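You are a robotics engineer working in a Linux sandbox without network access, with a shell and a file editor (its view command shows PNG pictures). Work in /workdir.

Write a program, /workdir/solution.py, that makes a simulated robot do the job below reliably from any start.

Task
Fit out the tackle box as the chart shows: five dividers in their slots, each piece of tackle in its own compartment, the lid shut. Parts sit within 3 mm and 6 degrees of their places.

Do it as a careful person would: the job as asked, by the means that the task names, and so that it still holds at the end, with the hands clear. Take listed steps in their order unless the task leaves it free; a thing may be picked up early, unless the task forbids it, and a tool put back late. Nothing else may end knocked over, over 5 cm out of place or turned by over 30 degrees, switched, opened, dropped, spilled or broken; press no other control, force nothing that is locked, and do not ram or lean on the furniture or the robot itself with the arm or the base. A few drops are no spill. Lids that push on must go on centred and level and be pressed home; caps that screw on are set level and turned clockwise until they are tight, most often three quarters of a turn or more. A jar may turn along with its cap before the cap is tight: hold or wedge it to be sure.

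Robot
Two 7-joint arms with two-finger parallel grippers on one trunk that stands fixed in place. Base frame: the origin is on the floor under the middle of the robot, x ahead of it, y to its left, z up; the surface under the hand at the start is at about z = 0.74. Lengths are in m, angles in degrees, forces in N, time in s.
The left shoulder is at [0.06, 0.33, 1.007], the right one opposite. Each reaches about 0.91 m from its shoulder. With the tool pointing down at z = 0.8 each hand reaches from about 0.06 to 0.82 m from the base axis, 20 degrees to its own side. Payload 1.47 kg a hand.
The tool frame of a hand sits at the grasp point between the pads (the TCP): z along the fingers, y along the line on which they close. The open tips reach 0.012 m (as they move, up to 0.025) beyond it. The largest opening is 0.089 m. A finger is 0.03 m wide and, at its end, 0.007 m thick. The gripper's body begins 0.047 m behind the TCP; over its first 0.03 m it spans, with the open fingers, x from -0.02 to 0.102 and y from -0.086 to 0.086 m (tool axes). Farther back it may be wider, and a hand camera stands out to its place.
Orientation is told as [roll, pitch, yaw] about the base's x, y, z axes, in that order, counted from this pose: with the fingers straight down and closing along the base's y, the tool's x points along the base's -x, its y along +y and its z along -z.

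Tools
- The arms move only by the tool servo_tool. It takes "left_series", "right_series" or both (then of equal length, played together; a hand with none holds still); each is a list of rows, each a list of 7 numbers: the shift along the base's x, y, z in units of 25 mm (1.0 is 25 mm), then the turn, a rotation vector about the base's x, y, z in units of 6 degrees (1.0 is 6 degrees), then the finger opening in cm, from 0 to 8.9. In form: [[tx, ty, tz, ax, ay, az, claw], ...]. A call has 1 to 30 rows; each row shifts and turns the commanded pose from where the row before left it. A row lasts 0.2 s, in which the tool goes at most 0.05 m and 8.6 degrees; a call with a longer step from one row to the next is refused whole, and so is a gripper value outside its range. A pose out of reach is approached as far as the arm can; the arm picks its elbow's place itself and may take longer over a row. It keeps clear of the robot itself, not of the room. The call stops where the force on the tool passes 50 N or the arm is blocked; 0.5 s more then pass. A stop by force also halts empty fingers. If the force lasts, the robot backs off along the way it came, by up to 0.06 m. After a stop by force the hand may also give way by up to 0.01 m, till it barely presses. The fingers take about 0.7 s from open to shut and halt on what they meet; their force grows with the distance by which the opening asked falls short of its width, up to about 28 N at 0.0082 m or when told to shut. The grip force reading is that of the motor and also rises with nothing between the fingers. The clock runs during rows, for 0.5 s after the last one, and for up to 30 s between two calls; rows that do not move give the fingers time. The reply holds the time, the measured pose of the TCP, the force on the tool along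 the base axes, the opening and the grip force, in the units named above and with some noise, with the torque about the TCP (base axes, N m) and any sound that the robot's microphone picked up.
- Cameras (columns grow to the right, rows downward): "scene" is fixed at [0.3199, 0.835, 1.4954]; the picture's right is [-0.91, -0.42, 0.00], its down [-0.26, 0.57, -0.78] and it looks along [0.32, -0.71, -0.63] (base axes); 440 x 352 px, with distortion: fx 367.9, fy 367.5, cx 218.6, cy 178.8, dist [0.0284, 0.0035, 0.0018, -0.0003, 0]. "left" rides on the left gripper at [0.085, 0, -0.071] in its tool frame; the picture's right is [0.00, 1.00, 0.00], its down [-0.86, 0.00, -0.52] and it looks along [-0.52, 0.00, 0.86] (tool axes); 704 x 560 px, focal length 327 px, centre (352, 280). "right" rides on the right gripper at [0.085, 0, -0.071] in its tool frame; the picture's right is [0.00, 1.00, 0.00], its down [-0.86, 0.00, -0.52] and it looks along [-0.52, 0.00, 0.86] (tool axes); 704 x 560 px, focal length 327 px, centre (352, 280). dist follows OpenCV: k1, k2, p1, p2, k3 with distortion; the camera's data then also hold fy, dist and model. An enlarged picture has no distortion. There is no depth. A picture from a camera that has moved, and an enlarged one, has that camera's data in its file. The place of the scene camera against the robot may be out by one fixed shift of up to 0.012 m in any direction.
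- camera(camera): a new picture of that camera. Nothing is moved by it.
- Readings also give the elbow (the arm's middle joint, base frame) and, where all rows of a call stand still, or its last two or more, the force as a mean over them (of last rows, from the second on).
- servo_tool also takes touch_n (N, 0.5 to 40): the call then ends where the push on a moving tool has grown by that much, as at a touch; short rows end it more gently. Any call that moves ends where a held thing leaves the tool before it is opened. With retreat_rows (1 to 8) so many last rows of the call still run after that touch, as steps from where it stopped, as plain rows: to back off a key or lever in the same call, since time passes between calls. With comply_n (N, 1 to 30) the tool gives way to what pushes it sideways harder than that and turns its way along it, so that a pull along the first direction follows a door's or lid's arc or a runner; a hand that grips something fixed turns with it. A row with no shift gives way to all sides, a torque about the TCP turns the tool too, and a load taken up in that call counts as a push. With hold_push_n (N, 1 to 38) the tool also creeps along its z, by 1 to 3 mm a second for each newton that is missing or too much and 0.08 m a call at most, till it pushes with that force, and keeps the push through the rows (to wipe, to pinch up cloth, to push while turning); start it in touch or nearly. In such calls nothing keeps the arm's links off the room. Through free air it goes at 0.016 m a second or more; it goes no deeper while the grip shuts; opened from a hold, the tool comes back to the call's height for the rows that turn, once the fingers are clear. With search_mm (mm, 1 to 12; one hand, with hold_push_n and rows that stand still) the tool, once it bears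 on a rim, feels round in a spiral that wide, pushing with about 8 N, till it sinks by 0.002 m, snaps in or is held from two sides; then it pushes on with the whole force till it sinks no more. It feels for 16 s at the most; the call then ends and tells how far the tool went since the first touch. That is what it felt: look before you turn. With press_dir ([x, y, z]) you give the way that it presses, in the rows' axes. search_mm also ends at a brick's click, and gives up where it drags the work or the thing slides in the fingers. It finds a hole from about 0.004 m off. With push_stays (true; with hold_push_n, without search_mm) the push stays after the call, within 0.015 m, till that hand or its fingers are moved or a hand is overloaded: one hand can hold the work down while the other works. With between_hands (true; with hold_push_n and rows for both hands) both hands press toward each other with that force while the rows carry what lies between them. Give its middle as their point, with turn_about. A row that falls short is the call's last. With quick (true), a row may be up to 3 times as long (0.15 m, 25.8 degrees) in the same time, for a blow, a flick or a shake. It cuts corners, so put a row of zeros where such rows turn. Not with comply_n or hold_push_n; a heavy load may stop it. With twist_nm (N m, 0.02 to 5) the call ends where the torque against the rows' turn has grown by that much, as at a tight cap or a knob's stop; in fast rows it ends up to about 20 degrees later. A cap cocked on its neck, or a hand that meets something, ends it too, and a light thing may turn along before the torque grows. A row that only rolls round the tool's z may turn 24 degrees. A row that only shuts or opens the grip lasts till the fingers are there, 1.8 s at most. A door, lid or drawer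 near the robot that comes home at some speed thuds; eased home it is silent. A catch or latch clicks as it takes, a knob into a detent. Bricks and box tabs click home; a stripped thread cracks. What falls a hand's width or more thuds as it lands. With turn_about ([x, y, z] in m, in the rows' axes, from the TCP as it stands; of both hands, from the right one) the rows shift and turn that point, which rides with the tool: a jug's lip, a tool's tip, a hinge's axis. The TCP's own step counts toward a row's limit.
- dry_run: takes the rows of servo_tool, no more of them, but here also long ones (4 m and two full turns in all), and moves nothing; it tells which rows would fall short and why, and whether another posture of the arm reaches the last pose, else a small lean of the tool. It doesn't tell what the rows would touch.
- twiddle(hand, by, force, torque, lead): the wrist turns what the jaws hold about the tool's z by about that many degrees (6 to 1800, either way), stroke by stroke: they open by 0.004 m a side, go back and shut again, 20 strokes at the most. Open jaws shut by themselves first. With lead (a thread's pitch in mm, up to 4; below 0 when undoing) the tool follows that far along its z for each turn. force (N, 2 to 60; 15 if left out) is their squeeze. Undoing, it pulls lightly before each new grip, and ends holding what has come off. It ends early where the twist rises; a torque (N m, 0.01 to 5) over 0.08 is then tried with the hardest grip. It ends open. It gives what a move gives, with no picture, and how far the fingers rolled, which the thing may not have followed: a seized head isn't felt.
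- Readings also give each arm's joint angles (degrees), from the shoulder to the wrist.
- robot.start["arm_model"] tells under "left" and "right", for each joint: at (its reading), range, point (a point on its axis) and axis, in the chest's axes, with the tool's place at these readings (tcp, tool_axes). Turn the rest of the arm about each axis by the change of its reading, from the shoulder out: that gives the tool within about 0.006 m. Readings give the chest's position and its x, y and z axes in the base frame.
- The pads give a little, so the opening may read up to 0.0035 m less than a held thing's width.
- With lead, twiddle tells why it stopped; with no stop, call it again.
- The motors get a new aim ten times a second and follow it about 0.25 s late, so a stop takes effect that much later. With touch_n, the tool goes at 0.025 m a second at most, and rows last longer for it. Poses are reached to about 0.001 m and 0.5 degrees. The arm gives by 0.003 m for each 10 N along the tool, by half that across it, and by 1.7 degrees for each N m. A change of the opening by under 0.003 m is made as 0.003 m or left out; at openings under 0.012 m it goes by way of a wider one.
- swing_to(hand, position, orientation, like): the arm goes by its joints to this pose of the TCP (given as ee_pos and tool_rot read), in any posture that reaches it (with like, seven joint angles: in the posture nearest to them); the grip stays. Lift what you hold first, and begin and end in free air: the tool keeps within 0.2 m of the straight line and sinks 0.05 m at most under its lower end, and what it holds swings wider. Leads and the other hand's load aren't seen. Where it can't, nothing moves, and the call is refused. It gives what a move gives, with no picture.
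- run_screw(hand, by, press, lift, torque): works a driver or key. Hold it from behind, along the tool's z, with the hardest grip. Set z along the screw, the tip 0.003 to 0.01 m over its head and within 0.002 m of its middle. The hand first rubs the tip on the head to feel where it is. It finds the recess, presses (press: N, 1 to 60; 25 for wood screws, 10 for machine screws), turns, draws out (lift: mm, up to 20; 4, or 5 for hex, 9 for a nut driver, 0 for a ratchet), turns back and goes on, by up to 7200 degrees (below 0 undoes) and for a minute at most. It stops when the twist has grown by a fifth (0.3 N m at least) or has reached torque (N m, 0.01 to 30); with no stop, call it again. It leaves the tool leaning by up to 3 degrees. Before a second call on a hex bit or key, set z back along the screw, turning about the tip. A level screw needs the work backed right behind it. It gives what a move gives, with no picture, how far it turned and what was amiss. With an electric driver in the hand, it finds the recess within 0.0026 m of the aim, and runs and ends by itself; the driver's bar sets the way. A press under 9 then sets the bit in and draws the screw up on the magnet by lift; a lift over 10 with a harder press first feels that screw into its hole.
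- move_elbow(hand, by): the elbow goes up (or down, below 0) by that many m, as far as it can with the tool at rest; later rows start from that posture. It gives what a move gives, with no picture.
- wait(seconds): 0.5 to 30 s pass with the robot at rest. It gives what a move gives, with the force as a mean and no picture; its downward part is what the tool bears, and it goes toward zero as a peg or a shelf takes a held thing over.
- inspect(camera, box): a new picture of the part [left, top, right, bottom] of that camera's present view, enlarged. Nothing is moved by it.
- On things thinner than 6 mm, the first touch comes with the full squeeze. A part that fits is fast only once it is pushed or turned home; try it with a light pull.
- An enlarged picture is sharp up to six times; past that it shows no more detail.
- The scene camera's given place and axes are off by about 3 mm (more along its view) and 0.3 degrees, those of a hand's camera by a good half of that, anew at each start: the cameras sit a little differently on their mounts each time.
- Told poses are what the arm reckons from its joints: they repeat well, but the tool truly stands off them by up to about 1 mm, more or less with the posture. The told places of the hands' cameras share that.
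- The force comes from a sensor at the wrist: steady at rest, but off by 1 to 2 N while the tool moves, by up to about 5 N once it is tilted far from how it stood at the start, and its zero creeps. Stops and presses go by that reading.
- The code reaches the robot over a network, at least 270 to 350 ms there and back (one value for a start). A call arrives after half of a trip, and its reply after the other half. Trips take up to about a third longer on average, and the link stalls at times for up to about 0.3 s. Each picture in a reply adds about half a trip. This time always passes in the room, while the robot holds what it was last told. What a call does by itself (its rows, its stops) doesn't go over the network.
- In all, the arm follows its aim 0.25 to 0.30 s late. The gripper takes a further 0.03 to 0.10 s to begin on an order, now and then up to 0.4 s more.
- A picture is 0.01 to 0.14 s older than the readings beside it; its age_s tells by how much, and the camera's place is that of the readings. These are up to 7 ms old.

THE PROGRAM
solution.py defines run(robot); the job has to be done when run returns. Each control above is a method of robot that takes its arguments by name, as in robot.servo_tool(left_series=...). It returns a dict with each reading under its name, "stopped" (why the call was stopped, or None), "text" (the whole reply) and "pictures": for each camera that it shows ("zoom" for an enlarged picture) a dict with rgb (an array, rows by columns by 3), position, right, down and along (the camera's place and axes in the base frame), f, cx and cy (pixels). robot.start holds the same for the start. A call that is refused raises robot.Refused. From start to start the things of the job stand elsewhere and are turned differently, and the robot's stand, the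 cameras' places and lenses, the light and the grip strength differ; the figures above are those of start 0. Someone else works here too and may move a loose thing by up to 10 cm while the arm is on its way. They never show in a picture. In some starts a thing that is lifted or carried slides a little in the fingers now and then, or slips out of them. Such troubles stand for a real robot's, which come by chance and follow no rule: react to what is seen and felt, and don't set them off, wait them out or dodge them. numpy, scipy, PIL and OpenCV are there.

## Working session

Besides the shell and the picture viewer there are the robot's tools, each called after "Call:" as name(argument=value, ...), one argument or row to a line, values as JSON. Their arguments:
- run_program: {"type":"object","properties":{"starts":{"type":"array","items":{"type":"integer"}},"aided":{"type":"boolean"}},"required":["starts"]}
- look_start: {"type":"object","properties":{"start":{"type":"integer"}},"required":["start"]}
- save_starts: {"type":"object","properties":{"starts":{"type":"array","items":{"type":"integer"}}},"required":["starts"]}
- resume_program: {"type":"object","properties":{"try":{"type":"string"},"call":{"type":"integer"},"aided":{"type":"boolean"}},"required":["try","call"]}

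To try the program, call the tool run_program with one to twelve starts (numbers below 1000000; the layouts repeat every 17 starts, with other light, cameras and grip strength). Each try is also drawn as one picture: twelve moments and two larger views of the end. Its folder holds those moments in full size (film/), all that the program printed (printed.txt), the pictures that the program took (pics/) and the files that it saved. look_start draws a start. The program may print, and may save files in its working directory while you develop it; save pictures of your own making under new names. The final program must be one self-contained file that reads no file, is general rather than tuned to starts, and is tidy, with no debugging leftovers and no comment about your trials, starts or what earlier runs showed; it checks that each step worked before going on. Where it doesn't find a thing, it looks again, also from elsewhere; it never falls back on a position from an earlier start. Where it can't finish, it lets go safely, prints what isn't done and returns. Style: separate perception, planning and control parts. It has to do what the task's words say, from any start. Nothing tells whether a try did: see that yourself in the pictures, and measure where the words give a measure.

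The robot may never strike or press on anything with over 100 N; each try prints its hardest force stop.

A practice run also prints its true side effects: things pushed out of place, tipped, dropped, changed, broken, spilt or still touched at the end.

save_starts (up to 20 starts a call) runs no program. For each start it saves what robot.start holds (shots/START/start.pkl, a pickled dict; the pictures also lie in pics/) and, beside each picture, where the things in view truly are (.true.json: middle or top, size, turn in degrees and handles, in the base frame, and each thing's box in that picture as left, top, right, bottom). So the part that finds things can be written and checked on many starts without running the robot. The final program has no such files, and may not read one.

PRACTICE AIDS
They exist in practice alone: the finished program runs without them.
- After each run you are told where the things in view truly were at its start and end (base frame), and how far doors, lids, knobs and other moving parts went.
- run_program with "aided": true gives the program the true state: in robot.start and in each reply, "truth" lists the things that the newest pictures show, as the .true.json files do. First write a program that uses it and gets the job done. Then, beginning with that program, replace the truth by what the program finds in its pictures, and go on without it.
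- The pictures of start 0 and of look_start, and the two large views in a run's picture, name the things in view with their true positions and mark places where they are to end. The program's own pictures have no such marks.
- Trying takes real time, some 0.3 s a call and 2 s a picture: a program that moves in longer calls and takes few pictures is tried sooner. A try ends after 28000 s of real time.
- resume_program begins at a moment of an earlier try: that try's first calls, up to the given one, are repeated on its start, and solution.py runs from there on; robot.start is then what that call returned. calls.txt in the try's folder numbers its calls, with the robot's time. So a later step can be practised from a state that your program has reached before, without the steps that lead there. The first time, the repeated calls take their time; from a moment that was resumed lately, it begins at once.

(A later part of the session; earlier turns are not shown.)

```bash
cd /workdir && cat src/l_moves.py src/m_control.py src/n_scout.py
```

```text
def is_alike(tool, other):
    shift, angle = tool.apart(other)
    return shift < 0.012 and angle < 12


def hover_pose(tool, load, height):
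    """The tool pose raised until both its fingers and its load are that high over the rim."""
    lowest = min((tool @ load.pose).apply(load.kind.points)[:, 2].min(),
                 tool.apply(_hand_points(round(load.width * 1000))[0])[:, 2].min())
    return tool.raised(max(RIM_Z + height - lowest, 0.002))


def tilted_entry(seated, load, box):
    """Tool poses that lead a divider into its slot.

    It fits its lane too closely to go straight in. One corner dips in first, well clear of the front wall, and is
    brought up against that wall; then the divider is turned upright and goes down.
    """
    divider, back, hinge = seated @ load.pose, box.R[:, 0], box.R[:, 1]
    corner = divider.p - DIVIDER.half[0] * back - DIVIDER.half[2] * UP

    def pose(inward, height, tilt):
        return seated.turned_about(corner, -tilt * hinge).shifted(inward * back + (box.p[2] + height - corner[2]) * UP)

    stages = [pose(0.0018, 0.005, 8), pose(0.0018, -0.003, 8), pose(-0.0009, -0.0035, 8), pose(-0.0012, -0.004, 0),
              pose(-0.0005, -0.009, 0)]
    return [stage for stage in stages for _ in range(2)] + [seated.shifted(-0.0005 * back)]


def plan_shoves(reach, thing, obstacles, bare):
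    """Pairs of poses, best first, between which the shut fingers push a thing to where it can be gripped."""
    kind, near = thing.kind, nearby(obstacles, thing.pose.p, 0.3)
    points, waist = thing.pose.apply(kind.points), thing.pose.apply([kind.waist, 0, 0])
    low, top = points[:, 2].min(), points[:, 2].max()
    upper = points[points[:, 2] > low + 0.002]
    first = thing.pose.yaw + 90 if kind.form == "long" else 0
    ways = (0, 180, 25, -25, 155, 205) if kind.form == "long" else range(0, 360, 30)
    options = []
    for way, length in product(ways, (0.02, 0.035, 0.05)):
        along = spin(first + way)[:, 0]
        moved = replace(thing, pose=thing.pose.shifted(along * length))
        if (any(clearance(upper + along * part, near) < 0 for part in np.arange(0.005, length + 0.01, 0.005))
                or not any(np.linalg.norm((spot - moved.pose.p)[:2]) < room + 0.03 for spot, room in bare)):
            continue
        ease = next(plan_grasps(reach, moved, near), None)
        if ease is None:
            continue
        for yaw, pitch, roll in product(range(0, 360, 90), *[(0, -12, 12, -24, 24, -36, 36)] * 2):
            tool = tool_pose(waist + 0.025 * UP, first + way + yaw, pitch, roll)
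            options.append((ease[0] + 100 * length + abs(wrap(way, 180)) / 10 + reach.strain(tool), tool, along, length))

    def work_out(tool, along, length):
        fingers = tool.apply(_hand_points(0)[0])
        for height in np.arange(low + 0.003, top - 0.0025, 0.001):
            lowered = fingers + (height - fingers[:, 2].min()) * UP
            front = lowered[lowered[:, 2] < top]
            front = front[front @ along > (front @ along).max() - 0.002].mean(0)
            shift = (waist - front) * [1, 1, 0] + (lowered[0] - fingers[0])
            start = next((tool.shifted(shift - back * along) for back in np.arange(0, 0.05, 0.001)
                          if finger_clearance(tool.shifted(shift - back * along), 0.0, [thing]) > 0.004), None)
            path = [start.shifted(along * part) for part in np.linspace(0, length + 0.004, 5)] + [start.raised(0.03)]
            if all(finger_clearance(pose, 0.0, near) > 0.001 and body_clearance(pose, 0.0, near) > 0.006 for pose in path):
                return 300 * (height - low), (start, path[-2])
        return None

    return (result for _, result in in_order([option for option in options if option[0] < 40], work_out))


def fork_pose(box, angle, lean, side_lean, yaw, gap, offset):
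    """The tool pose with the lid's tab between the fingers, offset from their middle toward the far finger.

    The fingers close across the hinge. They lean forward, toward the box, and sideways about their closing line.
    """
    axes = box.R @ turn([0, -lean, 0]) @ turn([side_lean, 0, 0]) @ spin(yaw) @ FINGERS_DOWN
    far, forward = box.R @ turn([0, -lean, 0]) @ [1, 0, 0], box.R @ turn([0, -lean, 0]) @ -UP
    tips = np.array([[side * 0.015, 0, tip_reach(gap)] for side in (-1, 1)]) @ axes.T
    leading = tips[np.argmax(tips @ forward)] * min(abs(side_lean) / 20, 0.6) + tips.mean(0) * max(
        1 - abs(side_lean) / 20, 0.4)
    depth = np.interp(angle, (15, 60), (0.009, 0.013)) - ((tips - leading) @ forward).max()
    tab = lid_frame(box, angle).apply([-TAB_END, 0, 0.0015])
    return Pose(tab + depth * forward - offset * far - leading, axes)


def plan_lid_ways(reach, box, angle):
    """Costs and lists of (tool pose, opening) that lead the lid from an angle to shut.

    The far finger draws the lid past the upright; from there on it rests on the near finger.
    """
    angles = [angle, *np.arange(angle, 12, -2.5), *np.arange(12, -2.5, -1.5)]
    for first, last, side, yaw in product((10, 20, 30, 40), (55, 42), (0, 15, 30), (-90, 90)):
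        way = []
        for number, now in enumerate(angles):
            lean = np.interp(now, (10, 80, 110), (last, max(first - 10, 15), first))
            gap = np.interp(now, (88, 118), (0.018, 0.085 if first > 15 else 0.06))
            offset = np.interp(now, (66, 76), (-1, 1)) * (gap / 2 - 0.003) - (0.01 if number == 0 else 0)
            way.append((fork_pose(box, now, lean, -side * reach.sign, yaw, gap, offset), gap))
        if hand_clearance(*way[0], lid_blocks(box, angle)) > 0.003:
            strains = [reach.strain(pose) - (angle_between(pose.R[:, 2], -UP) / 12) ** 2 for pose, _ in way[::5]]
            if max(strains) < np.inf:
                yield max(strains) + first / 6 + side / 6 + (55 - last) / 6, way

# ======================================================================================================================
# Control
# ======================================================================================================================

ROW_SHIFT, ROW_TURN, MAX_ROWS = 0.025, 6.0, 30


class Setback(Exception):
    """A step that didn't work out; the job goes on from what is seen next."""


class Rig:
    """The robot with its latest readings and its two hands."""

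    def __init__(self, robot):
        self.robot = robot
        self.readings = dict(robot.start)
        self.left, self.right = Hand(self, "left"), Hand(self, "right")

    def call(self, control, **arguments):
        try:
            reply = getattr(self.robot, control)(**arguments)
        except self.robot.Refused as refusal:
            raise Setback(f"{control} was refused: {refusal}") from refusal
        if control != "dry_run":
            self.readings.update(reply)
        return reply


class Hand:
    """One arm with its gripper and camera."""

    def __init__(self, rig, side):
        self.rig, self.side = rig, side
        self.sign = 1 if side == "left" else -1
        self.reach = Reach.of(rig.readings, side)
        self.first_picture = rig.readings["pictures"].get(side) or self.picture()
        self.white = white_point(self.first_picture)
        self.mount_error = Pose()
        self.asked_gap = WIDE_OPEN
        self.load = None

    def reading(self, name):
        return self.rig.readings[f"{self.side}_{name}"]

    @property
    def other(self):
        return self.rig.right if self is self.rig.left else self.rig.left

    @property
    def pose(self):
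        angles = Rotation.from_euler("xyz", self.reading("tool_rot"), degrees=True)
        return Pose(np.array(self.reading("ee_pos"), float), angles.as_matrix() @ FINGERS_DOWN)

    @property
    def gap(self):
        return float(self.reading("finger_gap"))

    @property
    def blocks(self):
        return hand_blocks(self.pose, self.gap)

    @property
    def wound_yaw(self):
        """The tool's yaw, counted on through full turns as the last joint counts it."""
        expected = heading(self.pose.p - self.reading("elbow")) + self.sign * (180 + self.reading("joint angles")[6])
        return expected + wrap(lean_and_yaw(self.pose.R)[1] - expected)

    def picture(self):
        return self.rig.call("camera", camera=self.side)["pictures"][self.side]

    def look(self, at=None, zoom=1.0):
        """A new view; with a zoom, of the part of the picture round a point."""
        if at is None:
            picture = self.picture()
        else:
            size = np.array(self.first_picture["rgb"].shape[1::-1])
            local = (self.pose @ CAMERA).local(at)
            middle = local[:2] / local[2] * self.first_picture["f"] + size / 2
            corner = np.clip(middle - size / zoom / 2, 0, size - size / zoom)
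            box = [int(value) for value in (*corner, *(corner + size / zoom))]
            picture = self.rig.call("inspect", camera=self.side, box=box)["pictures"]["zoom"]
        return View(picture, self.mount_error, self.white, self.blocks + self.other.blocks)

    def rows(self, poses, gaps):
        return [[*map(float, (end.p - start.p) / ROW_SHIFT), *map(float, turn_vector(end.R @ start.R.T) / ROW_TURN),
                 100 * float(min(gap, WIDE_OPEN))] for start, end, gap in zip([self.pose, *poses], poses, gaps)]

    def play(self, poses, gaps, **options):
        """Goes through the poses, one a row; gives why it was stopped, or None."""
        for first in range(0, len(poses), MAX_ROWS):
            rows = self.rows(poses[first:first + MAX_ROWS], gaps[first:first + MAX_ROWS])
            self.asked_gap = rows[-1][-1] / 100
            reply = self.rig.call("servo_tool", **{f"{self.side}_series": rows}, **options)
            if reply["stopped"] or self.pose.apart(poses[first + len(rows) - 1])[0] > 0.008:
                return reply["stopped"] or "the arm fell short"
        return None

    def move(self, *goals, gap=None, step=0.04, **options):
        poses = self.reach.sweep(self.pose, self.wound_yaw, goals, step, min(7.5, step * 400))
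        return self.play(poses, [self.asked_gap if gap is None else gap] * len(poses), **options)

    def grip(self, gap):
        self.play([self.pose], [gap])

    def can_reach(self, *goals):
        poses = self.reach.sweep(self.pose, self.wound_yaw, goals, 0.3, 60.0)
        reply = self.rig.call("dry_run", **{f"{self.side}_series": self.rows(poses, [self.asked_gap] * len(poses))})
        return "fall short" not in reply["text"]

    def holds(self, width):
        """Whether the shut fingers have stopped on a thing of about that width."""
        return max(0.6 * width - 0.002, 0.0012) < self.gap < width + 0.005


class Mover:
    """Takes the hands from place to place round what stands on the table."""

    def __init__(self, rig, scene):
        self.rig, self.scene = rig, scene

    def route(self, hand, goal, gap):
        obstacles = self.scene.obstacles() + [block.grown(0.015) for block in hand.other.blocks]
        load = None if hand.load is None else hand.load.pose.apply(hand.load.kind.skin)
        return plan_route(hand.reach, hand.pose, hand.wound_yaw, goal, max(gap, hand.gap), obstacles, load)

    def travel(self, hand, goal, gap=None):
        gap = hand.asked_gap if gap is None else gap
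        if hand_clearance(goal, gap, hand.other.blocks, 0.05) < 0.04 and hand.other.load is None:
            self.park(hand.other)
        for _ in range(2):
            route = self.route(hand, goal, gap)
            if route is None:
                raise Setback(f"the {hand.side} hand has no free way")
            stopped = hand.move(*route, gap=gap)
            if hand.load is not None and not hand.holds(hand.load.width):
                raise Setback(f"the {hand.load.kind.name} slipped out")
            shift, angle = hand.pose.apart(goal)
            if shift < 0.004 and angle < 3:
                return
            if stopped and "short" not in stopped:
                break
        raise Setback(f"the {hand.side} hand didn't arrive: {stopped}")

    def travel_to_any(self, hand, goals, gap=None, tries=6):
        """Goes to the first of the goals that the arm can reach, and gives it."""
        for goal in islice(goals, tries):
            route = self.route(hand, goal, hand.gap if gap is None else gap)
            if route and hand.can_reach(*route):
                self.travel(hand, goal, gap)
                return goal
        raise Setback(f"the {hand.side} hand can't get where it should")

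    def park(self, hand):
        home = tool_pose([0.36, 0.46 * hand.sign, 1.0], 40 * hand.sign)
        if hand.pose.apart(home)[0] > 0.02:
            self.travel(hand, home)

    def post(self, hand, bearings):
        """Brings a hand to where its camera watches the box."""
        posts = list(watch_posts(self.scene.box, hand.sign, bearings))
        if all(hand.pose.apart(post)[0] > 0.04 for post in posts):
            self.travel_to_any(hand, posts, WIDE_OPEN)

class Scout:
    """Moves the cameras about and keeps the scene up to date with what they show."""

    def __init__(self, mover):
        self.mover, self.rig, self.scene = mover, mover.rig, mover.scene
        self.offset = Pose()

    def look_from(self, hand, pose):
        self.mover.travel(hand, hand.reach.within(pose), WIDE_OPEN)
        return hand.look()

    def views_from(self, hand, poses):
        """A view from each of the poses that the hand gets to."""
        for pose in poses:
            try:
                yield self.look_from(hand, pose)
            except Setback:
                continue

    # ---- Box and chart

    def find_box(self):
        for hand in (self.rig.left, self.rig.right):
            self.mover.park(hand.other)
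            places = ((0.45, 0.06), (0.35, 0.0), (0.55, 0.1), (0.45, 0.3))
            for view in self.views_from(hand, (tool_pose([x, y * hand.sign, 1.05]) for x, y in places)):
                box = find_box(view)
                if box is not None:
                    self.scene.box = box.at_height(RIM_Z)
                    return
        raise Setback("the box wasn't found")

    def calibrate(self, hand):
        """Learns how the hand's camera sits on its mount, from views of the box at several turns of the wrist."""
        self.mover.park(hand.other)
        for height in (0.17, 0.2, 0.15):
            over = self.scene.box.apply([-0.04, 0.04 * hand.sign, height])
            poses = [tool_pose(over, yaw * hand.sign, pitch) for yaw, pitch in ((0, 0), (60, 10), (130, 0))]
            views = list(self.views_from(hand, poses))
            boxes = [follow_box(view, self.scene.box) for view in views]
            if len(views) == len(poses) and all(box is not None and box.apart(boxes[0])[0] < 0.015 for box in boxes):
                error, box = calibrate_mount(views, boxes)
                if rims_agree(views, box):
                    hand.mount_error, self.scene.box = error, box
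                    return
            self.scene.box = next((box.at_height(RIM_Z) for box in boxes[::-1] if box is not None), self.scene.box)
        raise Setback(f"the {hand.side} camera couldn't be set against the box")

    def read_chart(self):
        x, y = self.scene.box.p[:2]
        for hand in (self.rig.left, self.rig.right):
            poses = (tool_pose([max(x - back, 0.38), y + aside * hand.sign, 1.02], yaw * hand.sign, pitch)
                     for back, aside, yaw, pitch in ((0.1, 0.29, 5, -40), (0.15, 0.36, -8, -32), (0.05, 0.24, 18, -45),
                                                     (0.1, 0.29, 40, -40), (0.15, 0.1, -10, -40)))
            for view in self.views_from(hand, poses):
                self.scene.chart = read_chart(view)
                if self.scene.chart:
                    return
        raise Setback("the chart couldn't be read")

    def check_box(self, hand):
        """Takes the box's pose from a view of this hand, as it stands."""
        view = hand.look()
        box = follow_box(view, self.scene.box)
        if box is not None:
            self.scene.box = box.at_height(RIM_Z)
        return view, box

    def watch(self, hand, point, zoom):
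        """Views of a point over the box from a hand and from its partner, both in terms of the first hand's arm.

        The arms reckon their places slightly differently; the box, which both cameras see, ties them together.
        """
        far_view, far_box = self.check_box(hand.other)
        view, box = self.check_box(hand)
        if box is None and far_box is None:
            raise Setback("the box is out of sight")
        if box is not None and far_box is not None and box.apart(far_box)[0] < 0.008:
            offset = box @ far_box.inverse()
            self.offset = offset if hand is self.rig.left else offset.inverse()
        offset = self.offset if hand is self.rig.left else self.offset.inverse()
        self.scene.box = box if box is not None else offset @ far_box
        if zoom:
            far_view = hand.other.look(point, zoom)
        far_view.camera = offset @ far_view.camera
        return [far_view, view]

    # ---- Loose things

    def survey(self, hand, kinds, wide=False):
        """Looks over the hand's side of the table for things of these kinds, and for the boards."""
        scene, turn_out = self.scene, 25 * hand.sign
        places = [(0.36, 0.14, 0), (0.36, 0.40, 0), (0.6, 0.40, 0), (0.58, 0.2, 0), (0.62, 0.28, -15)]
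        if wide:
            places = [(0.3, 0.02, 0), (0.5, 0.0, 0), (0.6, 0.12, -20), (0.45, 0.28, 0), (0.66, 0.42, -15),
                      (0.45, 0.55, 0), (0.28, 0.3, 10)]
            turn_out = 60 * hand.sign
        views = list(self.views_from(hand, (tool_pose([x, y * hand.sign, 1.0], turn_out * (1 - abs(pitch) / 20), pitch)
                                            for x, y, pitch in places)))
        self.note_boards(views)
        scene.bare = [spot for spot in scene.bare if spot[0][1] * hand.sign < 0] + bare_table(views)
        for kind in kinds:
            self.note_things(views, kind)

    def note_boards(self, views):
        for name, kind in (("board", BOARD), ("rack", RACK)):
            found = find_board(views, kind, self.scene.screens())
            if found:
                setattr(self.scene, name, found.pose)

    def note_things(self, views, kind):
        """Brings the loose things of a kind up to date with the views."""
        scene = self.scene
        found = search_thing(views, kind, scene.screens())
        found = [replace(thing, views=()) for thing in found]
        if kind is DIVIDER and scene.rack:
            found = [replace(thing, views=thing.views[-1:])
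                     for thing in racked_dividers(views, scene.rack, scene.screens())] + found
        room = DIVIDER_COUNT - len(scene.seated) if kind is DIVIDER else 1
        found = distinct([thing for thing in found if thing.match > 0.55 and not scene.is_seated(thing)])[:room]
        known = [thing for thing in scene.loose_of(kind) if not is_gone(views, thing, scene.screens())]
        scene.loose = [thing for thing in scene.loose if thing.kind is not kind] + distinct(found + known)[:room]

    def search(self, kind):
        """Looks for a thing over ever more of the table."""
        hands = (self.rig.left, self.rig.right) if kind is DIVIDER else (self.rig.right, self.rig.left)
        for hand, wide in ((hands[0], False), (hands[0], True), (hands[1], False), (hands[1], True)):
            if self.scene.loose_of(kind):
                break
            self.survey(hand, [kind], wide)
        if not self.scene.loose_of(kind):
            raise Setback(f"the {kind.name} wasn't found")

    def inspect(self, hand, thing):
        """A close sighting of a thing from two sides."""
        scene, views, taken = self.scene, [], []
        for _ in range(4):
            yaws = [yaw for yaw in range(0, 360, 45) if not taken or abs(wrap(yaw - taken[-1])) > 80]
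            options = [(cost + abs(wrap(yaw - hand.wound_yaw)) / 60 + 3 * (yaw in taken), yaw, tool) for yaw in yaws
                       for cost, tool in islice(close_views(hand.reach, thing.pose.p, yaw, scene.obstacles(thing)), 1)]
            options.sort(key=lambda option: option[0])
            goal = self.mover.travel_to_any(hand, [option[2] for option in options], WIDE_OPEN)
            taken.append(next(yaw for _, yaw, tool in options if tool is goal))
            views = [*views[-1:], hand.look()]
            seen = sight_again(views, thing, scene.screens_for(thing))
            if seen is None and len(views) > 1:
                views = views[-1:]
                seen = sight_again(views, thing, scene.screens_for(thing))
            if seen is None:
                continue
            near = seen.pose.apart(thing.pose)[0] < 0.04
            if len(views) > 1 and near:
                self.refine_boards(views)
                seen = settle(views, seen, scene.levels(seen), scene.screens_for(thing))
            scene.note(thing, seen)
            thing = seen
            if len(views) > 1 and near:
                return thing
        scene.note(thing, None)
        raise Setback(f"the {thing.kind.name} isn't where it was")

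    def refine_boards(self, views):
        for name, kind in (("board", BOARD), ("rack", RACK)):
            pose = getattr(self.scene, name)
            if pose is not None and any(view.faces(pose.p, 0.0) for view in views):
                seen = fit_thing(views, kind, pose, np.array([3, 3, 0.1, 0.1, 0.1, 1]), self.scene.screens())
                if seen.match > 0.65:
                    setattr(self.scene, name, seen.pose)

    def confirm(self, hand, thing):
        """The sighting refined by a view from where the hand stands, or None if the thing is no longer just there."""
        view, screens = hand.look(), self.scene.screens_for(thing)
        now = fit_thing([view], thing.kind, thing.pose, slack_of(thing.kind, [view]), screens, (0.006, 0.004))
        shift, angle = now.pose.apart(thing.pose)
        if now.match < 0.45 or shift > 0.004 or (angle > 8 and thing.kind.form != "round"):
            return None
        seen = fit_lying([*thing.views[-2:], view], thing.kind, thing.pose, screens)
        self.scene.note(thing, seen)
        return seen

    def in_hand(self, hand):
        """Measures the box, and how the thing sits between the fingers."""
        load, tool = hand.load, hand.pose
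        views = self.watch(hand, (tool @ load.pose).p, 3.0 if load.kind is DIVIDER else 2.0)
        seen = fit_thing(views, load.kind, tool @ load.pose, np.array([8, 0.7, 8, 1.5, 10, 1.5]), self.scene.screens(),
                         (0.012, 0.005, 0.0025), tool.R)
        if seen.match > 0.5:
            hand.load = replace(load, pose=tool.inverse() @ seen.pose)
        return seen.match > 0.5

    def views_of_box(self, hand, point):
        """Views of a place in the box from two sides, with the box's pose brought up to date."""
        views = []
        for yaw in (70, 200):
            for _ in range(2):
                above = point + [0, 0, 0.05]
                options = close_views(hand.reach, above, self.scene.box.yaw + yaw * hand.sign, self.scene.obstacles())
                self.mover.travel_to_any(hand, (tool for _, tool in options), WIDE_OPEN)
                before = self.scene.box
                view, _ = self.check_box(hand)
                if self.scene.box.apart(before)[0] < 0.005:
                    break
                point, views = self.scene.box.apply(before.local(point)), []
            views.append(view)
        return views
```

```bash
cd /workdir && cat src/p_handle.py src/q_job.py dev/hooks.py dev/t_plan.py dev/build.sh dev/data.py dev/tk.py dev/truth.py
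```

```text
@dataclass(frozen=True, eq=False)
class Load:
    """A thing in a hand: its pose in the tool frame and its width between the fingers."""
    kind: Kind
    pose: Pose
    width: float


class Handler:
    """Picks things up, puts them down and works the lid."""

    def __init__(self, scout):
        self.scout, self.mover, self.rig, self.scene = scout, scout.mover, scout.rig, scout.scene
        self.failed = []

    def choose(self, hand, thing, rests):
        """The best grasp and release for bringing a thing to one of the rests that hasn't failed before, or None."""
        plans = plan_transfers(hand.reach, thing, rests, self.scene.obstacles(thing))
        refused = []
        for _, (grasp, release) in islice(plans, 200):
            if any(is_alike(grasp.tool, tool) for tool in self.failed + refused):
                continue
            if hand.can_reach(hand.reach.within(grasp.tool.raised(0.1)), grasp.tool, grasp.tool.raised(0.06),
                              release.tool.raised(0.05), release.tool):
                return grasp, release
            refused.append(grasp.tool)
            if len(refused) > 10:
                break
        return None

    def pick(self, hand, thing, grasp):
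        """Takes a thing and lifts it."""
        scene, kind = self.scene, thing.kind
        self.mover.travel(hand, grasp.tool.shifted(-0.065 * grasp.way_in), max(grasp.opening, 0.05))
        seen = self.scout.confirm(hand, thing)
        if seen is None:
            scene.note(thing, replace(thing, views=()))
            raise Setback(f"the {kind.name} has moved")
        tool = seen.pose @ thing.pose.inverse() @ grasp.tool
        hand.grip(grasp.opening)
        stopped = hand.move(tool.shifted(-0.03 * grasp.way_in), touch_n=12) or hand.move(tool, step=0.005, touch_n=6)
        blocked = stopped and hand.pose.apart(tool)[0] > 0.003
        if stopped and not blocked:
            hand.move(hand.pose.shifted(-0.001 * grasp.way_in))
        if not blocked:
            hand.grip(0.0)
        if blocked or not hand.holds(grasp.width):
            hand.grip(grasp.opening)
            hand.move(tool.shifted(-0.06 * grasp.way_in), step=0.02)
            scene.note(seen, replace(seen, views=()))
            self.failed.append(grasp.tool)
            raise Setback(f"the fingers {'were blocked at' if blocked else 'missed'} the {kind.name}")
        held = hand.pose.inverse() @ seen.pose
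        hand.load = Load(kind, held.shifted([0, -(held.apply([kind.waist, 0, 0]))[1], 0]), grasp.width)
        scene.note(seen, None)
        hand.move(hand.pose.shifted(-0.015 * grasp.way_in), hand.pose.shifted(-0.05 * grasp.way_in), step=0.012)
        if not hand.holds(grasp.width):
            raise Setback(f"the {kind.name} slipped out")

    def best_release(self, hand, rests):
        load = hand.load
        for _, release in plan_releases(hand.reach, load.kind, load.pose, load.width, rests, self.scene.obstacles()):
            return release
        raise Setback(f"the {load.kind.name} can't be put down as it sits in the fingers")

    def line_up(self, hand, rests_in):
        """Holds the load over its place in the box until measuring both no longer changes the plan."""
        release = self.best_release(hand, rests_in(self.scene.box))
        for _ in range(4):
            hover = hover_pose(release.tool, hand.load, 0.014)
            self.mover.travel(hand, hover)
            measured = self.scout.in_hand(hand)
            release = self.best_release(hand, rests_in(self.scene.box))
            shift, angle = hover_pose(release.tool, hand.load, 0.014).apart(hover)
            if shift < 0.005 and angle < 4 and (measured or hand.load.kind is not DIVIDER):
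                return release
        raise Setback(f"the {hand.load.kind.name} couldn't be lined up with its place")

    def put_in_box(self, hand, rests_in):
        """Lowers the load into its place in the box and lets go; gives the pose in which it should now rest."""
        for _ in range(4):
            release, load = self.line_up(hand, rests_in), hand.load
            way = (tilted_entry(release.tool, load, self.scene.box) if load.kind is DIVIDER
                   else [hover_pose(release.tool, load, 0.004), release.tool])
            hand.move(*way, step=0.005, touch_n=6)
            if not hand.holds(load.width):
                raise Setback(f"the {load.kind.name} slipped out")
            if hand.pose.p[2] < release.tool.p[2] + 0.003:
                self.let_go(hand, release.opening)
                return release.rest.pose
            hand.move(hand.pose.at_height(hover_pose(release.tool, load, 0.014).p[2]), step=0.01)
        raise Setback(f"the {hand.load.kind.name} didn't go in")

    def put_on_table(self, hand, rests):
        release, load = self.best_release(hand, rests), hand.load
        self.mover.travel(hand, release.tool.raised(0.025))
        hand.move(release.tool, step=0.005, touch_n=5)
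        left_at = hand.pose @ load.pose
        self.let_go(hand, release.opening + 0.006)
        self.scene.note(None, Sighting(load.kind, left_at, 1.0))

    @staticmethod
    def let_go(hand, opening):
        hand.grip(opening)
        hand.load = None
        hand.move(hand.pose.raised(0.01), hand.pose.raised(0.055), step=0.012)

    def shove(self, hand, thing):
        """Pushes a thing that can't be gripped where it lies a little way into the open."""
        scene = self.scene
        for start, end in islice(plan_shoves(hand.reach, thing, scene.obstacles(thing), scene.bare), 8):
            if not any(is_alike(start, tool) for tool in self.failed) and hand.can_reach(start.raised(0.05), start, end):
                self.failed.append(start)
                self.mover.travel(hand, start.raised(0.04), 0.0)
                scene.note(thing, replace(thing, views=()))
                if not hand.move(start, step=0.005, touch_n=5):
                    hand.move(end, step=0.005, touch_n=8)
                back = hand.pose.shifted(0.003 * unit(start.p - end.p))
                hand.move(back, back.raised(0.05), step=0.012)
                return True
        return False

    def shut_lid(self):
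        """Takes the lid's tab between the open fingers, leads it over and eases it down."""
        scene = self.scene
        options = sorted(((cost, hand.side, way) for hand in (self.rig.left, self.rig.right)
                          for cost, way in plan_lid_ways(hand.reach, scene.box, scene.lid)), key=lambda one: one[:2])
        for _, side, way in options[:12]:
            hand = getattr(self.rig, side)
            entry = way[0][0] @ Pose(np.array([0, 0, -0.05]))
            if hand.can_reach(hand.reach.within(entry.raised(0.03)), *(pose for pose, _ in way[::4]), way[-1][0]):
                break
        else:
            raise Setback("the lid is out of reach")
        self.mover.post(hand.other, (90, 75, 60))
        self.mover.travel(hand, entry, way[0][1])
        before = scene.box
        self.scout.watch(hand, None, None)
        if scene.box.apart(before)[0] > 0.008:
            raise Setback("the box has moved")
        poses, gaps = [scene.box @ before.inverse() @ pose for pose, _ in way], [gap for _, gap in way]
        stopped = hand.move(poses[0], step=0.006, touch_n=4) or hand.play(poses[1:], gaps[1:], touch_n=10)
        if stopped:
            hand.grip(hand.gap + 0.01)
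        hand.move(hand.pose @ Pose(np.array([0, 0, -0.05])), step=0.01)

# ======================================================================================================================
# The job
# ======================================================================================================================

class Job:
    """The steps of the task in their order, each tried again after a setback."""

    def __init__(self, robot):
        self.rig = Rig(robot)
        self.scene = Scene()
        self.mover = Mover(self.rig, self.scene)
        self.scout = Scout(self.mover)
        self.handler = Handler(self.scout)

    def persist(self, step, *arguments, tries=10):
        """Repeats a step until it tells that its aim is met."""
        self.handler.failed.clear()
        for attempt in range(tries):
            try:
                if step(*arguments, attempt):
                    return True
            except Setback as setback:
                print(f"Setback: {setback}.")
                self.free_hands()
        return False

    def free_hands(self):
        """Sets down whatever the hands still hold, and notes where a lost thing should be looked for."""
        for hand in (self.rig.left, self.rig.right):
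            load = hand.load
            if load is not None and hand.holds(load.width):
                try:
                    self.handler.put_on_table(hand, table_rests(self.scene, load.kind, hand.pose.p, any_way_up=True))
                except Setback as setback:
                    print(f"Setback: {setback}.")
            if hand.load is not None and not hand.holds(load.width):
                hand.load = None
                self.scene.note(None, Sighting(load.kind, (hand.pose @ load.pose).at_height(BOARD_Z), 0.0))

    def get_ready(self, attempt):
        self.scout.find_box()
        self.scout.calibrate(self.rig.left)
        self.scout.read_chart()
        self.scout.survey(self.rig.left, [DIVIDER])
        self.scout.calibrate(self.rig.right)
        self.scout.survey(self.rig.right, TACKLE)
        return True

    def bring(self, thing, rests_in, bearings):
        """Brings a thing to its place in the box and gives the hand that did it and the thing's pose there.

        Where that can't be done in one go, the thing is moved to where it can, and None is given.
        """
        scene, handler = self.scene, self.handler
        hands = sorted((self.rig.left, self.rig.right),
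                       key=lambda hand: np.linalg.norm(thing.pose.p - hand.reach.shoulder))
        if not thing.views:
            thing = self.scout.inspect(hands[0], thing)
        for hand in hands:
            plan = handler.choose(hand, thing, rests_in(scene.box))
            if plan:
                self.mover.post(hand.other, bearings)
                handler.pick(hand, thing, plan[0])
                self.mover.post(hand.other, bearings)
                return hand, handler.put_in_box(hand, rests_in)
        for hand in hands:
            plan = handler.choose(hand, thing, table_rests(scene, thing.kind, thing.pose.p, thing))
            if plan:
                handler.pick(hand, thing, plan[0])
                handler.put_on_table(hand, [plan[1].rest])
                return None
        if not any(handler.shove(hand, thing) for hand in hands):
            handler.failed.clear()
            scene.note(thing, replace(thing, views=()))
            raise Setback(f"no way to take the {thing.kind.name} was found")
        return None

    def fit_divider(self, slot, attempt):
        scene = self.scene
        self.scout.search(DIVIDER)
        thing = min(scene.loose_of(DIVIDER), key=lambda one: (abs(one.pose.R[2, 1]) > 0.5, one.pose.apart(scene.box)[0]))
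        done = self.bring(thing, lambda box: slot_rests(box, *slot), (90, 75, 60))
        if done:
            hand, _ = done
            hand.grip(WIDE_OPEN)
            views = self.scout.watch(hand, None, None)
            if is_seated(views, divider_seat(scene.box, *slot), scene.screens()):
                scene.seated.add(slot)
            else:
                raise Setback("the divider isn't seen in its slot")
        return slot in scene.seated

    def pack(self, kind, attempt):
        scene, cell = self.scene, self.scene.chart.compartments[kind]
        self.scout.search(kind)
        done = self.bring(scene.loose_of(kind)[0], lambda box: compartment_rests(box, cell, kind, attempt > 5),
                          (60, 72, 50, 85))
        if done:
            hand, pose = done
            local = scene.box.inverse() @ pose
            views = self.scout.views_of_box(hand, scene.box.apply(cell.middle))
            seen = sight_in_box(views, kind, scene.box @ local, scene.screens())
            if seen and lies_in(seen, scene.box, cell):
                scene.packed.add(kind)
            else:
                scene.note(None, seen and replace(seen, views=()))
                raise Setback(f"the {kind.name} isn't seen in its compartment")
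        return kind in scene.packed

    def shut(self, attempt):
        self.look_at_lid()
        if self.scene.lid > 2:
            self.handler.shut_lid()
            self.look_at_lid()
        return self.scene.lid <= 2

    def look_at_lid(self):
        for hand in (self.rig.left, self.rig.right):
            self.mover.post(hand, (60, 72, 50, 85, 90, 75))
        views = [self.scout.check_box(hand)[0] for hand in (self.rig.left, self.rig.right)]
        angle = lid_angle(views, self.scene.box)
        if angle is None:
            raise Setback("the lid's tab isn't in sight")
        self.scene.lid = angle

    def do(self):
        scene = self.scene
        if not self.persist(self.get_ready, tries=3):
            return
        for slot in sorted(scene.chart.slots, key=lambda slot: -slot[1]):
            self.persist(self.fit_divider, slot)
        for kind in TACKLE:
            self.persist(self.pack, kind)
        if not self.undone()[:-1]:
            self.persist(self.shut, tries=4)

    def undone(self):
        scene = self.scene
        if scene.chart is None:
            return ["all of the job"]
        return ([f"the divider in lane {lane + 1}, slot {slot}" for lane, slot in scene.chart.slots
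                 if (lane, slot) not in scene.seated]
                + [f"the {kind.name}" for kind in TACKLE if kind not in scene.packed]
                + (["the lid"] if scene.lid > 2 else []))

    def finish(self):
        self.free_hands()
        for hand in (self.rig.left, self.rig.right):
            try:
                self.mover.park(hand)
            except Setback as setback:
                print(f"Setback: {setback}.")
        undone = self.undone()
        print(f"Not done: {'; '.join(undone)}." if undone else "The tackle box is fitted out and shut.")


def run(robot):
    job = Job(robot)
    try:
        job.do()
    finally:
        job.finish()

# ---- dev hooks
import pickle as _pk, time as _tm, traceback as _tb
_S=dict(n=0,truth={},job=None,t0=_tm.time(),div=[],log=open('log.txt','w'))
_KEY={'minnow':'minnow','pencil':'pencil','crank':'crank','popper':'popper','sinker':'sinker','bead tub':'tub','float':'float','leader spool':'spool','divider':'yellow divider'}
def _log(*a):
    print('[%d %.0fs]'%(_S['n'],_S['job'].rig.readings['t'] if _S['job'] else 0),*a,file=_S['log'],flush=True)
_print=print
def print(*a,**k):
    if 'file' not in k: _print('[%d]'%_S['n'],*[str(x)[:150] for x in a]); _log('PRINT',*a)
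    else: _print(*a,**k)
_call=Rig.call
def _c(self,control,**a):
    _S['n']+=1
    r=_call(self,control,**a)
    if r.get('truth') and control in('camera','inspect'):
        _S['last']=r['truth']
    extra=[l[:200] for l in r['text'].split('\n') if control=='servo_tool' and not l.startswith(('left_','right_','chest','t:'))]
    if extra: _log('  reply',extra)
    if control=='dry_run' and 'fall short' in r['text']: _log('  dry',r['text'][:260].replace('\n',' '))
    return r
Rig.call=_c
_look=Hand.look
def _l(self,at=None,zoom=1.0):
    v=_look(self,at,zoom); sc=_S['job'].scene; v.n=_S['n']; v.truth=_S.get('last')
    if _S.get('keep',True):
        _pk.dump(dict(pic=dict(rgb=(v.rgb*self.white*255).round().astype(np.uint8),position=v.camera.p,right=v.camera.R[:,0],down=v.camera.R[:,1],along=v.camera.R[:,2],f=v.focal,cx=v.centre[0]+.5,cy=v.centre[1]+.5),white=self.white,hands=[(b.pose.p,b.pose.R,b.half) for b in v.hands],truth=v.truth,box=sc.box and (sc.box.p,sc.box.R),side=self.side,seated=set(sc.seated)),open('v%03d.pkl'%v.n,'wb'))
    return v
Hand.look=_l
def _tr(kind,p):
    c=[t for t in (_S.get('last') or []) if _KEY[kind.name] in t['name']]
    return min(c,key=lambda t:np.linalg.norm(np.array(t['centre'])-p)) if c else None
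def _err(kind,pose):
    t=_tr(kind,pose.p)
    if not t: return 'at %s'%pose.p.round(3)
    return 'err %s yaw %.0f tilt %.0f/%s'%(((pose.p-t['centre'])*1000).round(1),wrap(pose.yaw-t['yaw']-(90 if kind is DIVIDER else 180),180 if kind is DIVIDER else 360) if kind.form!='round' else 0,angle_between(pose.R[:,2],UP),t['tilt'])
def _wrap(cls,name,after=None,before=None):
    f=getattr(cls,name); static=isinstance(cls.__dict__[name],staticmethod)
    def g(*a,**k):
        if before: before(*a,**k)
        t=_tm.time(); r=f(*a,**k)
        if after: after(r,*a,**k)
        return r
    setattr(cls,name,staticmethod(g) if static else g)
def _t(p): return '%s y%.0f l%.0f'%(p.p.round(3),lean_and_yaw(p.R)[1],angle_between(p.R[:,2],-UP))
_wrap(Scout,'inspect',lambda r,s,h,t:_log('inspect',r.kind.name,'m%.2f'%r.match,_err(r.kind,r.pose),[v.n for v in r.views]))
_wrap(Scout,'confirm',lambda r,s,h,t:_log('confirm',t.kind.name,r and 'm%.2f %s'%(r.match,_err(r.kind,r.pose))))
_wrap(Scout,'in_hand',lambda r,s,h:_log('in_hand',r,_err(h.load.kind,h.pose@h.load.pose),'moved %.1fmm %.1fdeg'%(1000*_S['held'].apart(h.load.pose)[0],_S['held'].apart(h.load.pose)[1]),'gap',h.gap,'box',s.scene.box.p.round(4)),lambda s,h:_S.update(held=h.load.pose))
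_wrap(Scout,'survey',lambda r,s,h,k,w=False:_log('survey',h.side,[(t.kind.name[:3],round(t.match,2),t.pose.p.round(3).tolist()) for t in s.scene.loose if t.kind in k],'board',s.scene.board and s.scene.board.p.round(3),'rack',s.scene.rack and s.scene.rack.p.round(3),len(s.scene.bare)))
_wrap(Scout,'calibrate',lambda r,s,h:_log('cal',h.side,h.mount_error.p.round(4),turn_vector(h.mount_error.R).round(2),s.scene.box.p.round(4),round(s.scene.box.yaw,1)))
_wrap(Scout,'read_chart',lambda r,s:_log('chart',s.scene.chart.slots,[(c.lane,c.left,c.head) for c in s.scene.chart.compartments.values()],s.scene.chart.block.pose.p.round(3)))
_wrap(Handler,'choose',lambda r,s,h,t,re:_log('choose',h.side,t.kind.name,r and '%s open %.0f/%.0f -> %s drop %.0f'%(_t(r[0].tool),1000*r[0].opening,1000*r[0].width,_t(r[1].tool),1000*((r[1].tool@r[0].held).p[2]-r[1].rest.pose.p[2]))))
_wrap(Handler,'pick',lambda r,s,h,t,g:_log('picked gap',h.gap))
_wrap(Handler,'shove',lambda r,s,h,t:(_log('shove',r),print('shove',t.kind.name,r)))
_wrap(Handler,'put_on_table',lambda r,s,h,t:print('set down',s.scene.loose[-1].kind.name,s.scene.loose[-1].pose.p.round(3)))
_wrap(Handler,'let_go',None,lambda h,o:_log('let go',_t(h.pose),'F',h.reading('ft_force')))
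_wrap(Job,'look_at_lid',lambda r,s:_log('lid',s.scene.lid,[t.get('now') for t in _S.get('last') or [] if 'lid' in t['name']]))
def _wf(name,after):
    f=globals()[name]
    def g(*a,**k):
        r=f(*a,**k); after(r,*a,**k); return r
    globals()[name]=g
_wf('sight_in_box',lambda r,v,k,e,b:_log('in_box',k.name,r and 'm%.2f %s off %s'%(r.match,_err(k,r.pose),((r.pose.p-e.p)*1000).round(1)),[x.n for x in v]))
_wf('is_seated',lambda r,v,seat,b:_log('seated',r,_err(DIVIDER,seat),[x.n for x in v]))
def _verdict(job):
    T={}
    for cam in ('scene','left','right'):
        for t in job.rig.call('camera',camera=cam).get('truth') or []: T[t['name'],str(t['centre'])]=t
    T=list(T.values()); b=[t for t in T if t['name']=='tackle box']
    if not b: return
    box=level_pose(*b[0]['centre'][:2],RIM_Z,b[0]['yaw']+90); out=[]
    for k,c in job.scene.chart.compartments.items():
        for t in T:
            if _KEY[k.name] in t['name']:
                d=(box.local(t['centre'])-c.middle)*1000; out.append('%s %.0f,%.0f,%.0f%s t%d'%(k.name[:3],d[0],d[1],d[2]+33-1000*k.half[2],' y%d'%wrap(t['yaw']+180-box.yaw-90) if k.form=='long' else '',t['tilt']))
    _print('END',' | '.join(out),'lid',[t['now'] for t in T if 'lid' in t['name']])
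def run(robot):
    job=_S['job']=Job(robot)
    try:
        job.do()
    except Exception: _print(_tb.format_exc()[-900:])
    finally:
        job.finish()
        if job.scene.chart: _verdict(job)
        _print('calls',_S['n'],'t',job.rig.readings['t'],'real %.0f'%(_tm.time()-_S['t0']))
import sys,time; sys.path.insert(0,'dev')
from t_fit import *
from truth import truth
CELLS={MINNOW:(2,0,3),PENCIL:(2,3,6),CRANK:(1,0,2),POPPER:(1,2,5),SINKER:(1,5,6),TUB:(0,0,1),FLOAT:(0,1,4),SPOOL:(0,4,6)}
SL=[(0,1),(0,4),(1,2),(1,5),(2,3)]
def scene_of(s):
    T=truth(s); g=lambda n:[t for t in T if n in t['name']]
    b=[t for t in T if t['name']=='tackle box'][0]; sc=Scene(level_pose(*b['centre'][:2],RIM_Z,b['yaw']+90))
    for t in g('tackle board'): sc.board=level_pose(*t['centre'][:2],.746,t['yaw']+90)
    for t in g('divider board'): sc.rack=level_pose(*t['centre'][:2],.746,t['yaw']+90)
    for n,k in K.items():
        for t in g(n)[:1]:
            p=level_pose(*t['centre'],t['yaw']+180)
            if k.form=='round': p=p@Pose(R=turn([t['tilt'],0,0]))
            sc.loose.append(Sighting(k,p,1))
    if sc.rack: sc.loose+=[Sighting(DIVIDER,p,1) for p in rack_places(sc.rack)]
    return sc
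def d(c,g,r):
    l=lambda t:'%d/%d'%(lean_and_yaw(t.R)[1],angle_between(t.R[:,2],-UP))
    return 'c%.0f %s>%s d%.0f'%(c,l(g.tool),l(r.tool),1000*((r.tool@g.held).p[2]-r.rest.pose.p[2]))
if __name__=='__main__':
  for s in range(17):
    st=pickle.load(open(f'shots/{s}/start.pkl','rb')); R={x:Reach.of(st,x) for x in ('left','right')}; sc=scene_of(s); out=[]; t0=time.time()
    for th,sl in zip(sc.loose_of(DIVIDER),SL):
        p=next(plan_transfers(R['left'],th,slot_rests(sc.box,*sl),sc.obstacles(th)),None); out.append('%.0f'%p[0] if p else 'NONE')
    sc.seated=set(SL); out=['div '+','.join(out)]
    for th in sc.loose:
        if th.kind is DIVIDER: continue
        p=next(plan_transfers(R['right'],th,compartment_rests(sc.box,Compartment(*CELLS[th.kind]),th.kind),sc.obstacles(th)),None)
        out.append(th.kind.name[:3]+' '+((d(p[0],*p[1]) if p[0]>22 or s==0 else '%.0f'%p[0]) if p else 'NONE'))
    print(s,'%.0fs'%(time.time()-t0),' | '.join(out))
#!/bin/bash
# build.sh [extra files]: library -> dev/lib.py ; library + extra -> solution.py
cd /workdir; cat src/*.py > dev/lib.py
if [ "$1" == "lib" ]; then exit; fi
cat src/*.py "$@" > solution.py
import sys,glob,pickle; sys.path.insert(0,'/workdir/dev')
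from lib import *
from vis import load
def loadv(f):
    d=pickle.load(open(f,'rb'))
    if 'white' in d: w=d['white']
    else:
        s=int(f.split('_start')[1].split('/')[0]); n=f.split('/')[-1]
        w=white_point(load(f'/workdir/shots/{s}/pics/000_'+('left' if n.startswith(('Ls','div','hover','heldL')) else 'right')+'.png'))
    if 'hands' in d: hands=[Block(Pose(p,R),h) for p,R,h in d['hands']]
    else: hands=[b.moved(Pose(*d['tool'])) for b in finger_blocks(d['gap'])+body_blocks(d['gap'])]
    v=View(d['pic'],Pose(),w,hands); v.d=d; return v
def tr(v,name):
    r=[t for t in v.d['truth'] if name in t['name']]; return r[0] if r else None
def save(n,im): cv2.imwrite(n,np.ascontiguousarray((np.clip(im,0,1)*255).astype(np.uint8)[:,:,::-1]))
NAMES=['minnow','pencil','crank','popper','sinker','tub','float','spool']
def rectv(v,c,yaw,w,h,res):
    u,t=np.meshgrid((np.arange(int(w/res))+.5)*res-w/2,(np.arange(int(h/res))+.5)*res-h/2)
    X=level_pose(*c,yaw).apply(np.stack([u,-t,0*u],-1)); q=v.project(X).astype(np.float32)
    return cv2.remap(v.rgb,q[...,0],q[...,1],cv2.INTER_CUBIC)
import sys,pickle,cv2,numpy as np
out=sys.argv[1]; cols=int(sys.argv[2]); sc=float(sys.argv[3]); ims=[]
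for f in sys.argv[4:]:
    im=pickle.load(open(f,'rb'))['pic']['rgb'][:,:,::-1]; im=cv2.resize(im,(int(704*sc),int(560*sc)),interpolation=cv2.INTER_AREA if sc<1 else cv2.INTER_CUBIC)
    cv2.putText(im,f.split('/')[-1][:-4],(5,18),0,0.55,(0,255,255),1); ims.append(im)
while len(ims)%cols: ims.append(np.zeros_like(ims[0]))
cv2.imwrite(out,np.vstack([np.hstack(ims[i:i+cols]) for i in range(0,len(ims),cols)]))
import json
def truth(s):
    T={}
    for c in ['scene','left','right']:
        for i,t in enumerate(json.load(open(f'/workdir/shots/{s}/pics/000_{c}.true.json'))['things']):
            T[(t['name'],str(t.get('centre')))]=t
    return list(T.values())
if __name__=='__main__':
  for s in range(17):
    print('---',s)
    nd=0
    for t in truth(s):
        if 'divider'==t['name'].split()[-1]:
            nd+=1
            if nd>1: continue
        print('  ',t['name'],t.get('centre'),t.get('size') if s<1 or 'board' in t['name'] or 'box' in t['name'] or 'div' in t['name'] else '',t.get('yaw'),t.get('tilt'),{a:b for a,b in t.items() if a not in('name','centre','size','yaw','tilt','foot_top_z','box')} or '')
```

```bash
cd /workdir && python dev/truth.py | head -60; ls runs
```

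```text
--- 0
   tackle box [0.63, 0.005, 0.758] [0.232, 0.165, 0.036] -94.0 0 
   yellow divider [0.643, 0.327, 0.767] [0.003, 0.05, 0.031] -82.0 0 
   green minnow lure [0.466, -0.227, 0.749] [0.09, 0.021, 0.016] -89.0 134 
   pink pencil lure [0.59, -0.235, 0.76] [0.092, 0.021, 0.016] -90.0 0 
   orange crank lure [0.58, -0.354, 0.76] [0.054, 0.025, 0.016] -90.0 0 
   red popper lure [0.588, -0.42, 0.748] [0.08, 0.023, 0.016] -178.0 0 
   bell sinker [0.633, -0.355, 0.763] [0.023, 0.023, 0.023] -90.0 0 
   purple bead tub [0.515, -0.374, 0.763] [0.026, 0.026, 0.022] 89.0 0 
   white float [0.76, -0.193, 0.748] [0.1, 0.017, 0.018] 115.0 19 
   blue leader spool [0.687, -0.174, 0.76] [0.042, 0.042, 0.016] 151.0 0 
   tackle board [0.615, -0.285, 0.75] [0.23, 0.22, 0.019] -90.0 0 
   divider board [0.654, 0.248, 0.75] [0.2, 0.1, 0.02] -82.0 0 
--- 1
   tackle box [0.592, -0.021, 0.758] [0.232, 0.165, 0.036] -90.0 0 
   yellow divider [0.565, 0.3, 0.767] [0.003, 0.05, 0.031] -90.0 0 
   green minnow lure [0.432, -0.373, 0.748]  -76.0 0 
   pink pencil lure [0.54, -0.285, 0.76]  -90.0 0 
   orange crank lure [0.53, -0.404, 0.76]  -90.0 0 
   red popper lure [0.522, -0.494, 0.748]  38.0 0 
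   bell sinker [0.583, -0.405, 0.763]  -90.0 0 
   purple bead tub [0.405, -0.122, 0.751]  -123.0 0 
   white float [0.703, -0.292, 0.749]  -170.0 33 
   blue leader spool [0.68, -0.417, 0.758]  121.0 35 
   divider board [0.565, 0.22, 0.75] [0.2, 0.1, 0.02] -90.0 0 
   tackle box lid [0.727, -0.021, 0.847] None None None {'handles': [[0.777, -0.02, 0.918]], 'moves': 'turns', 'axis': [0.0, 1.0, 0.0], 'pivot': [0.676, -0.021, 0.777], 'now': 125.0, 'shut_open': [0.0, 125.0]}
--- 2
   tackle box [0.518, 0.013, 0.758] [0.232, 0.165, 0.036] -85.0 0 
   yellow divider [0.523, 0.347, 0.767] [0.003, 0.05, 0.031] -101.0 0 
   green minnow lure [0.434, -0.44, 0.748]  11.0 0 
   pink pencil lure [0.49, -0.235, 0.76]  -90.0 0 
   orange crank lure [0.48, -0.354, 0.76]  -90.0 0 
   red popper lure [0.379, -0.087, 0.748]  -86.0 0 
   bell sinker [0.533, -0.355, 0.763]  -90.0 0 
   purple bead tub [0.43, -0.183, 0.763]  -149.0 0 
   white float [0.671, -0.182, 0.748]  26.0 19 
   blue leader spool [0.598, -0.442, 0.748]  -54.0 0 
   tackle box lid [0.652, 0.025, 0.847] None None None {'handles': [[0.702, 0.029, 0.918]], 'moves': 'turns', 'axis': [-0.08, 1.0, 0.0], 'pivot': [0.602, 0.02, 0.777], 'now': 125.0, 'shut_open': [0.0, 125.0]}
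   divider board [0.508, 0.269, 0.75] [0.2, 0.1, 0.02] -101.0 0 
--- 3
   tackle box [0.54, 0.051, 0.758] [0.232, 0.165, 0.036] -77.0 0 
   yellow divider [0.514, 0.399, 0.767] [0.003, 0.05, 0.031] -85.0 0 
   green minnow lure [0.646, -0.149, 0.748]  -78.0 0 
   pink pencil lure [0.49, -0.185, 0.76]  -90.0 0 
   orange crank lure [0.48, -0.304, 0.76]  -90.0 0 
   red popper lure [0.414, -0.217, 0.76]  -168.0 0 
   bell sinker [0.533, -0.305, 0.763]  -90.0 0 
   purple bead tub [0.655, -0.228, 0.751]  74.0 0 
   white float [0.372, -0.096, 0.748]  59.0 19 
   blue leader spool [0.633, -0.306, 0.757]  167.0 28 
   tackle board [0.515, -0.235, 0.75] [0.23, 0.22, 0.019] -90.0 0 
   tackle box lid [0.671, 0.08, 0.847] None None None {'handles': [[0.721, 0.091, 0.918]], 'moves': 'turns', 'axis': [-0.22, 0.98, 0.0], 'pivot': [0.623, 0.069, 0.777], 'now': 125.0, 'shut_open': [0.0, 125.0]}
--- 4
   tackle box [0.533, 0.057, 0.758] [0.232, 0.165, 0.036] -84.0 0 
   yellow divider [0.515, 0.396, 0.767] [0.003, 0.05, 0.031] -103.0 0 
   green minnow lure [0.459, -0.401, 0.748]  147.0 0 
   pink pencil lure [0.49, -0.185, 0.76]  -90.0 0 
   orange crank lure [0.48, -0.304, 0.76]  -90.0 0 
   red popper lure [0.381, -0.097, 0.748]  -162.0 0 
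   bell sinker [0.533, -0.305, 0.763]  -90.0 0 
002_start1
003_start5
004_start5
005_start2
006_start10
007_start0
007_start1
007_start4
007_start6
008_start2
009_start2
010_start2
011_start2
012_start2
012_start5
```

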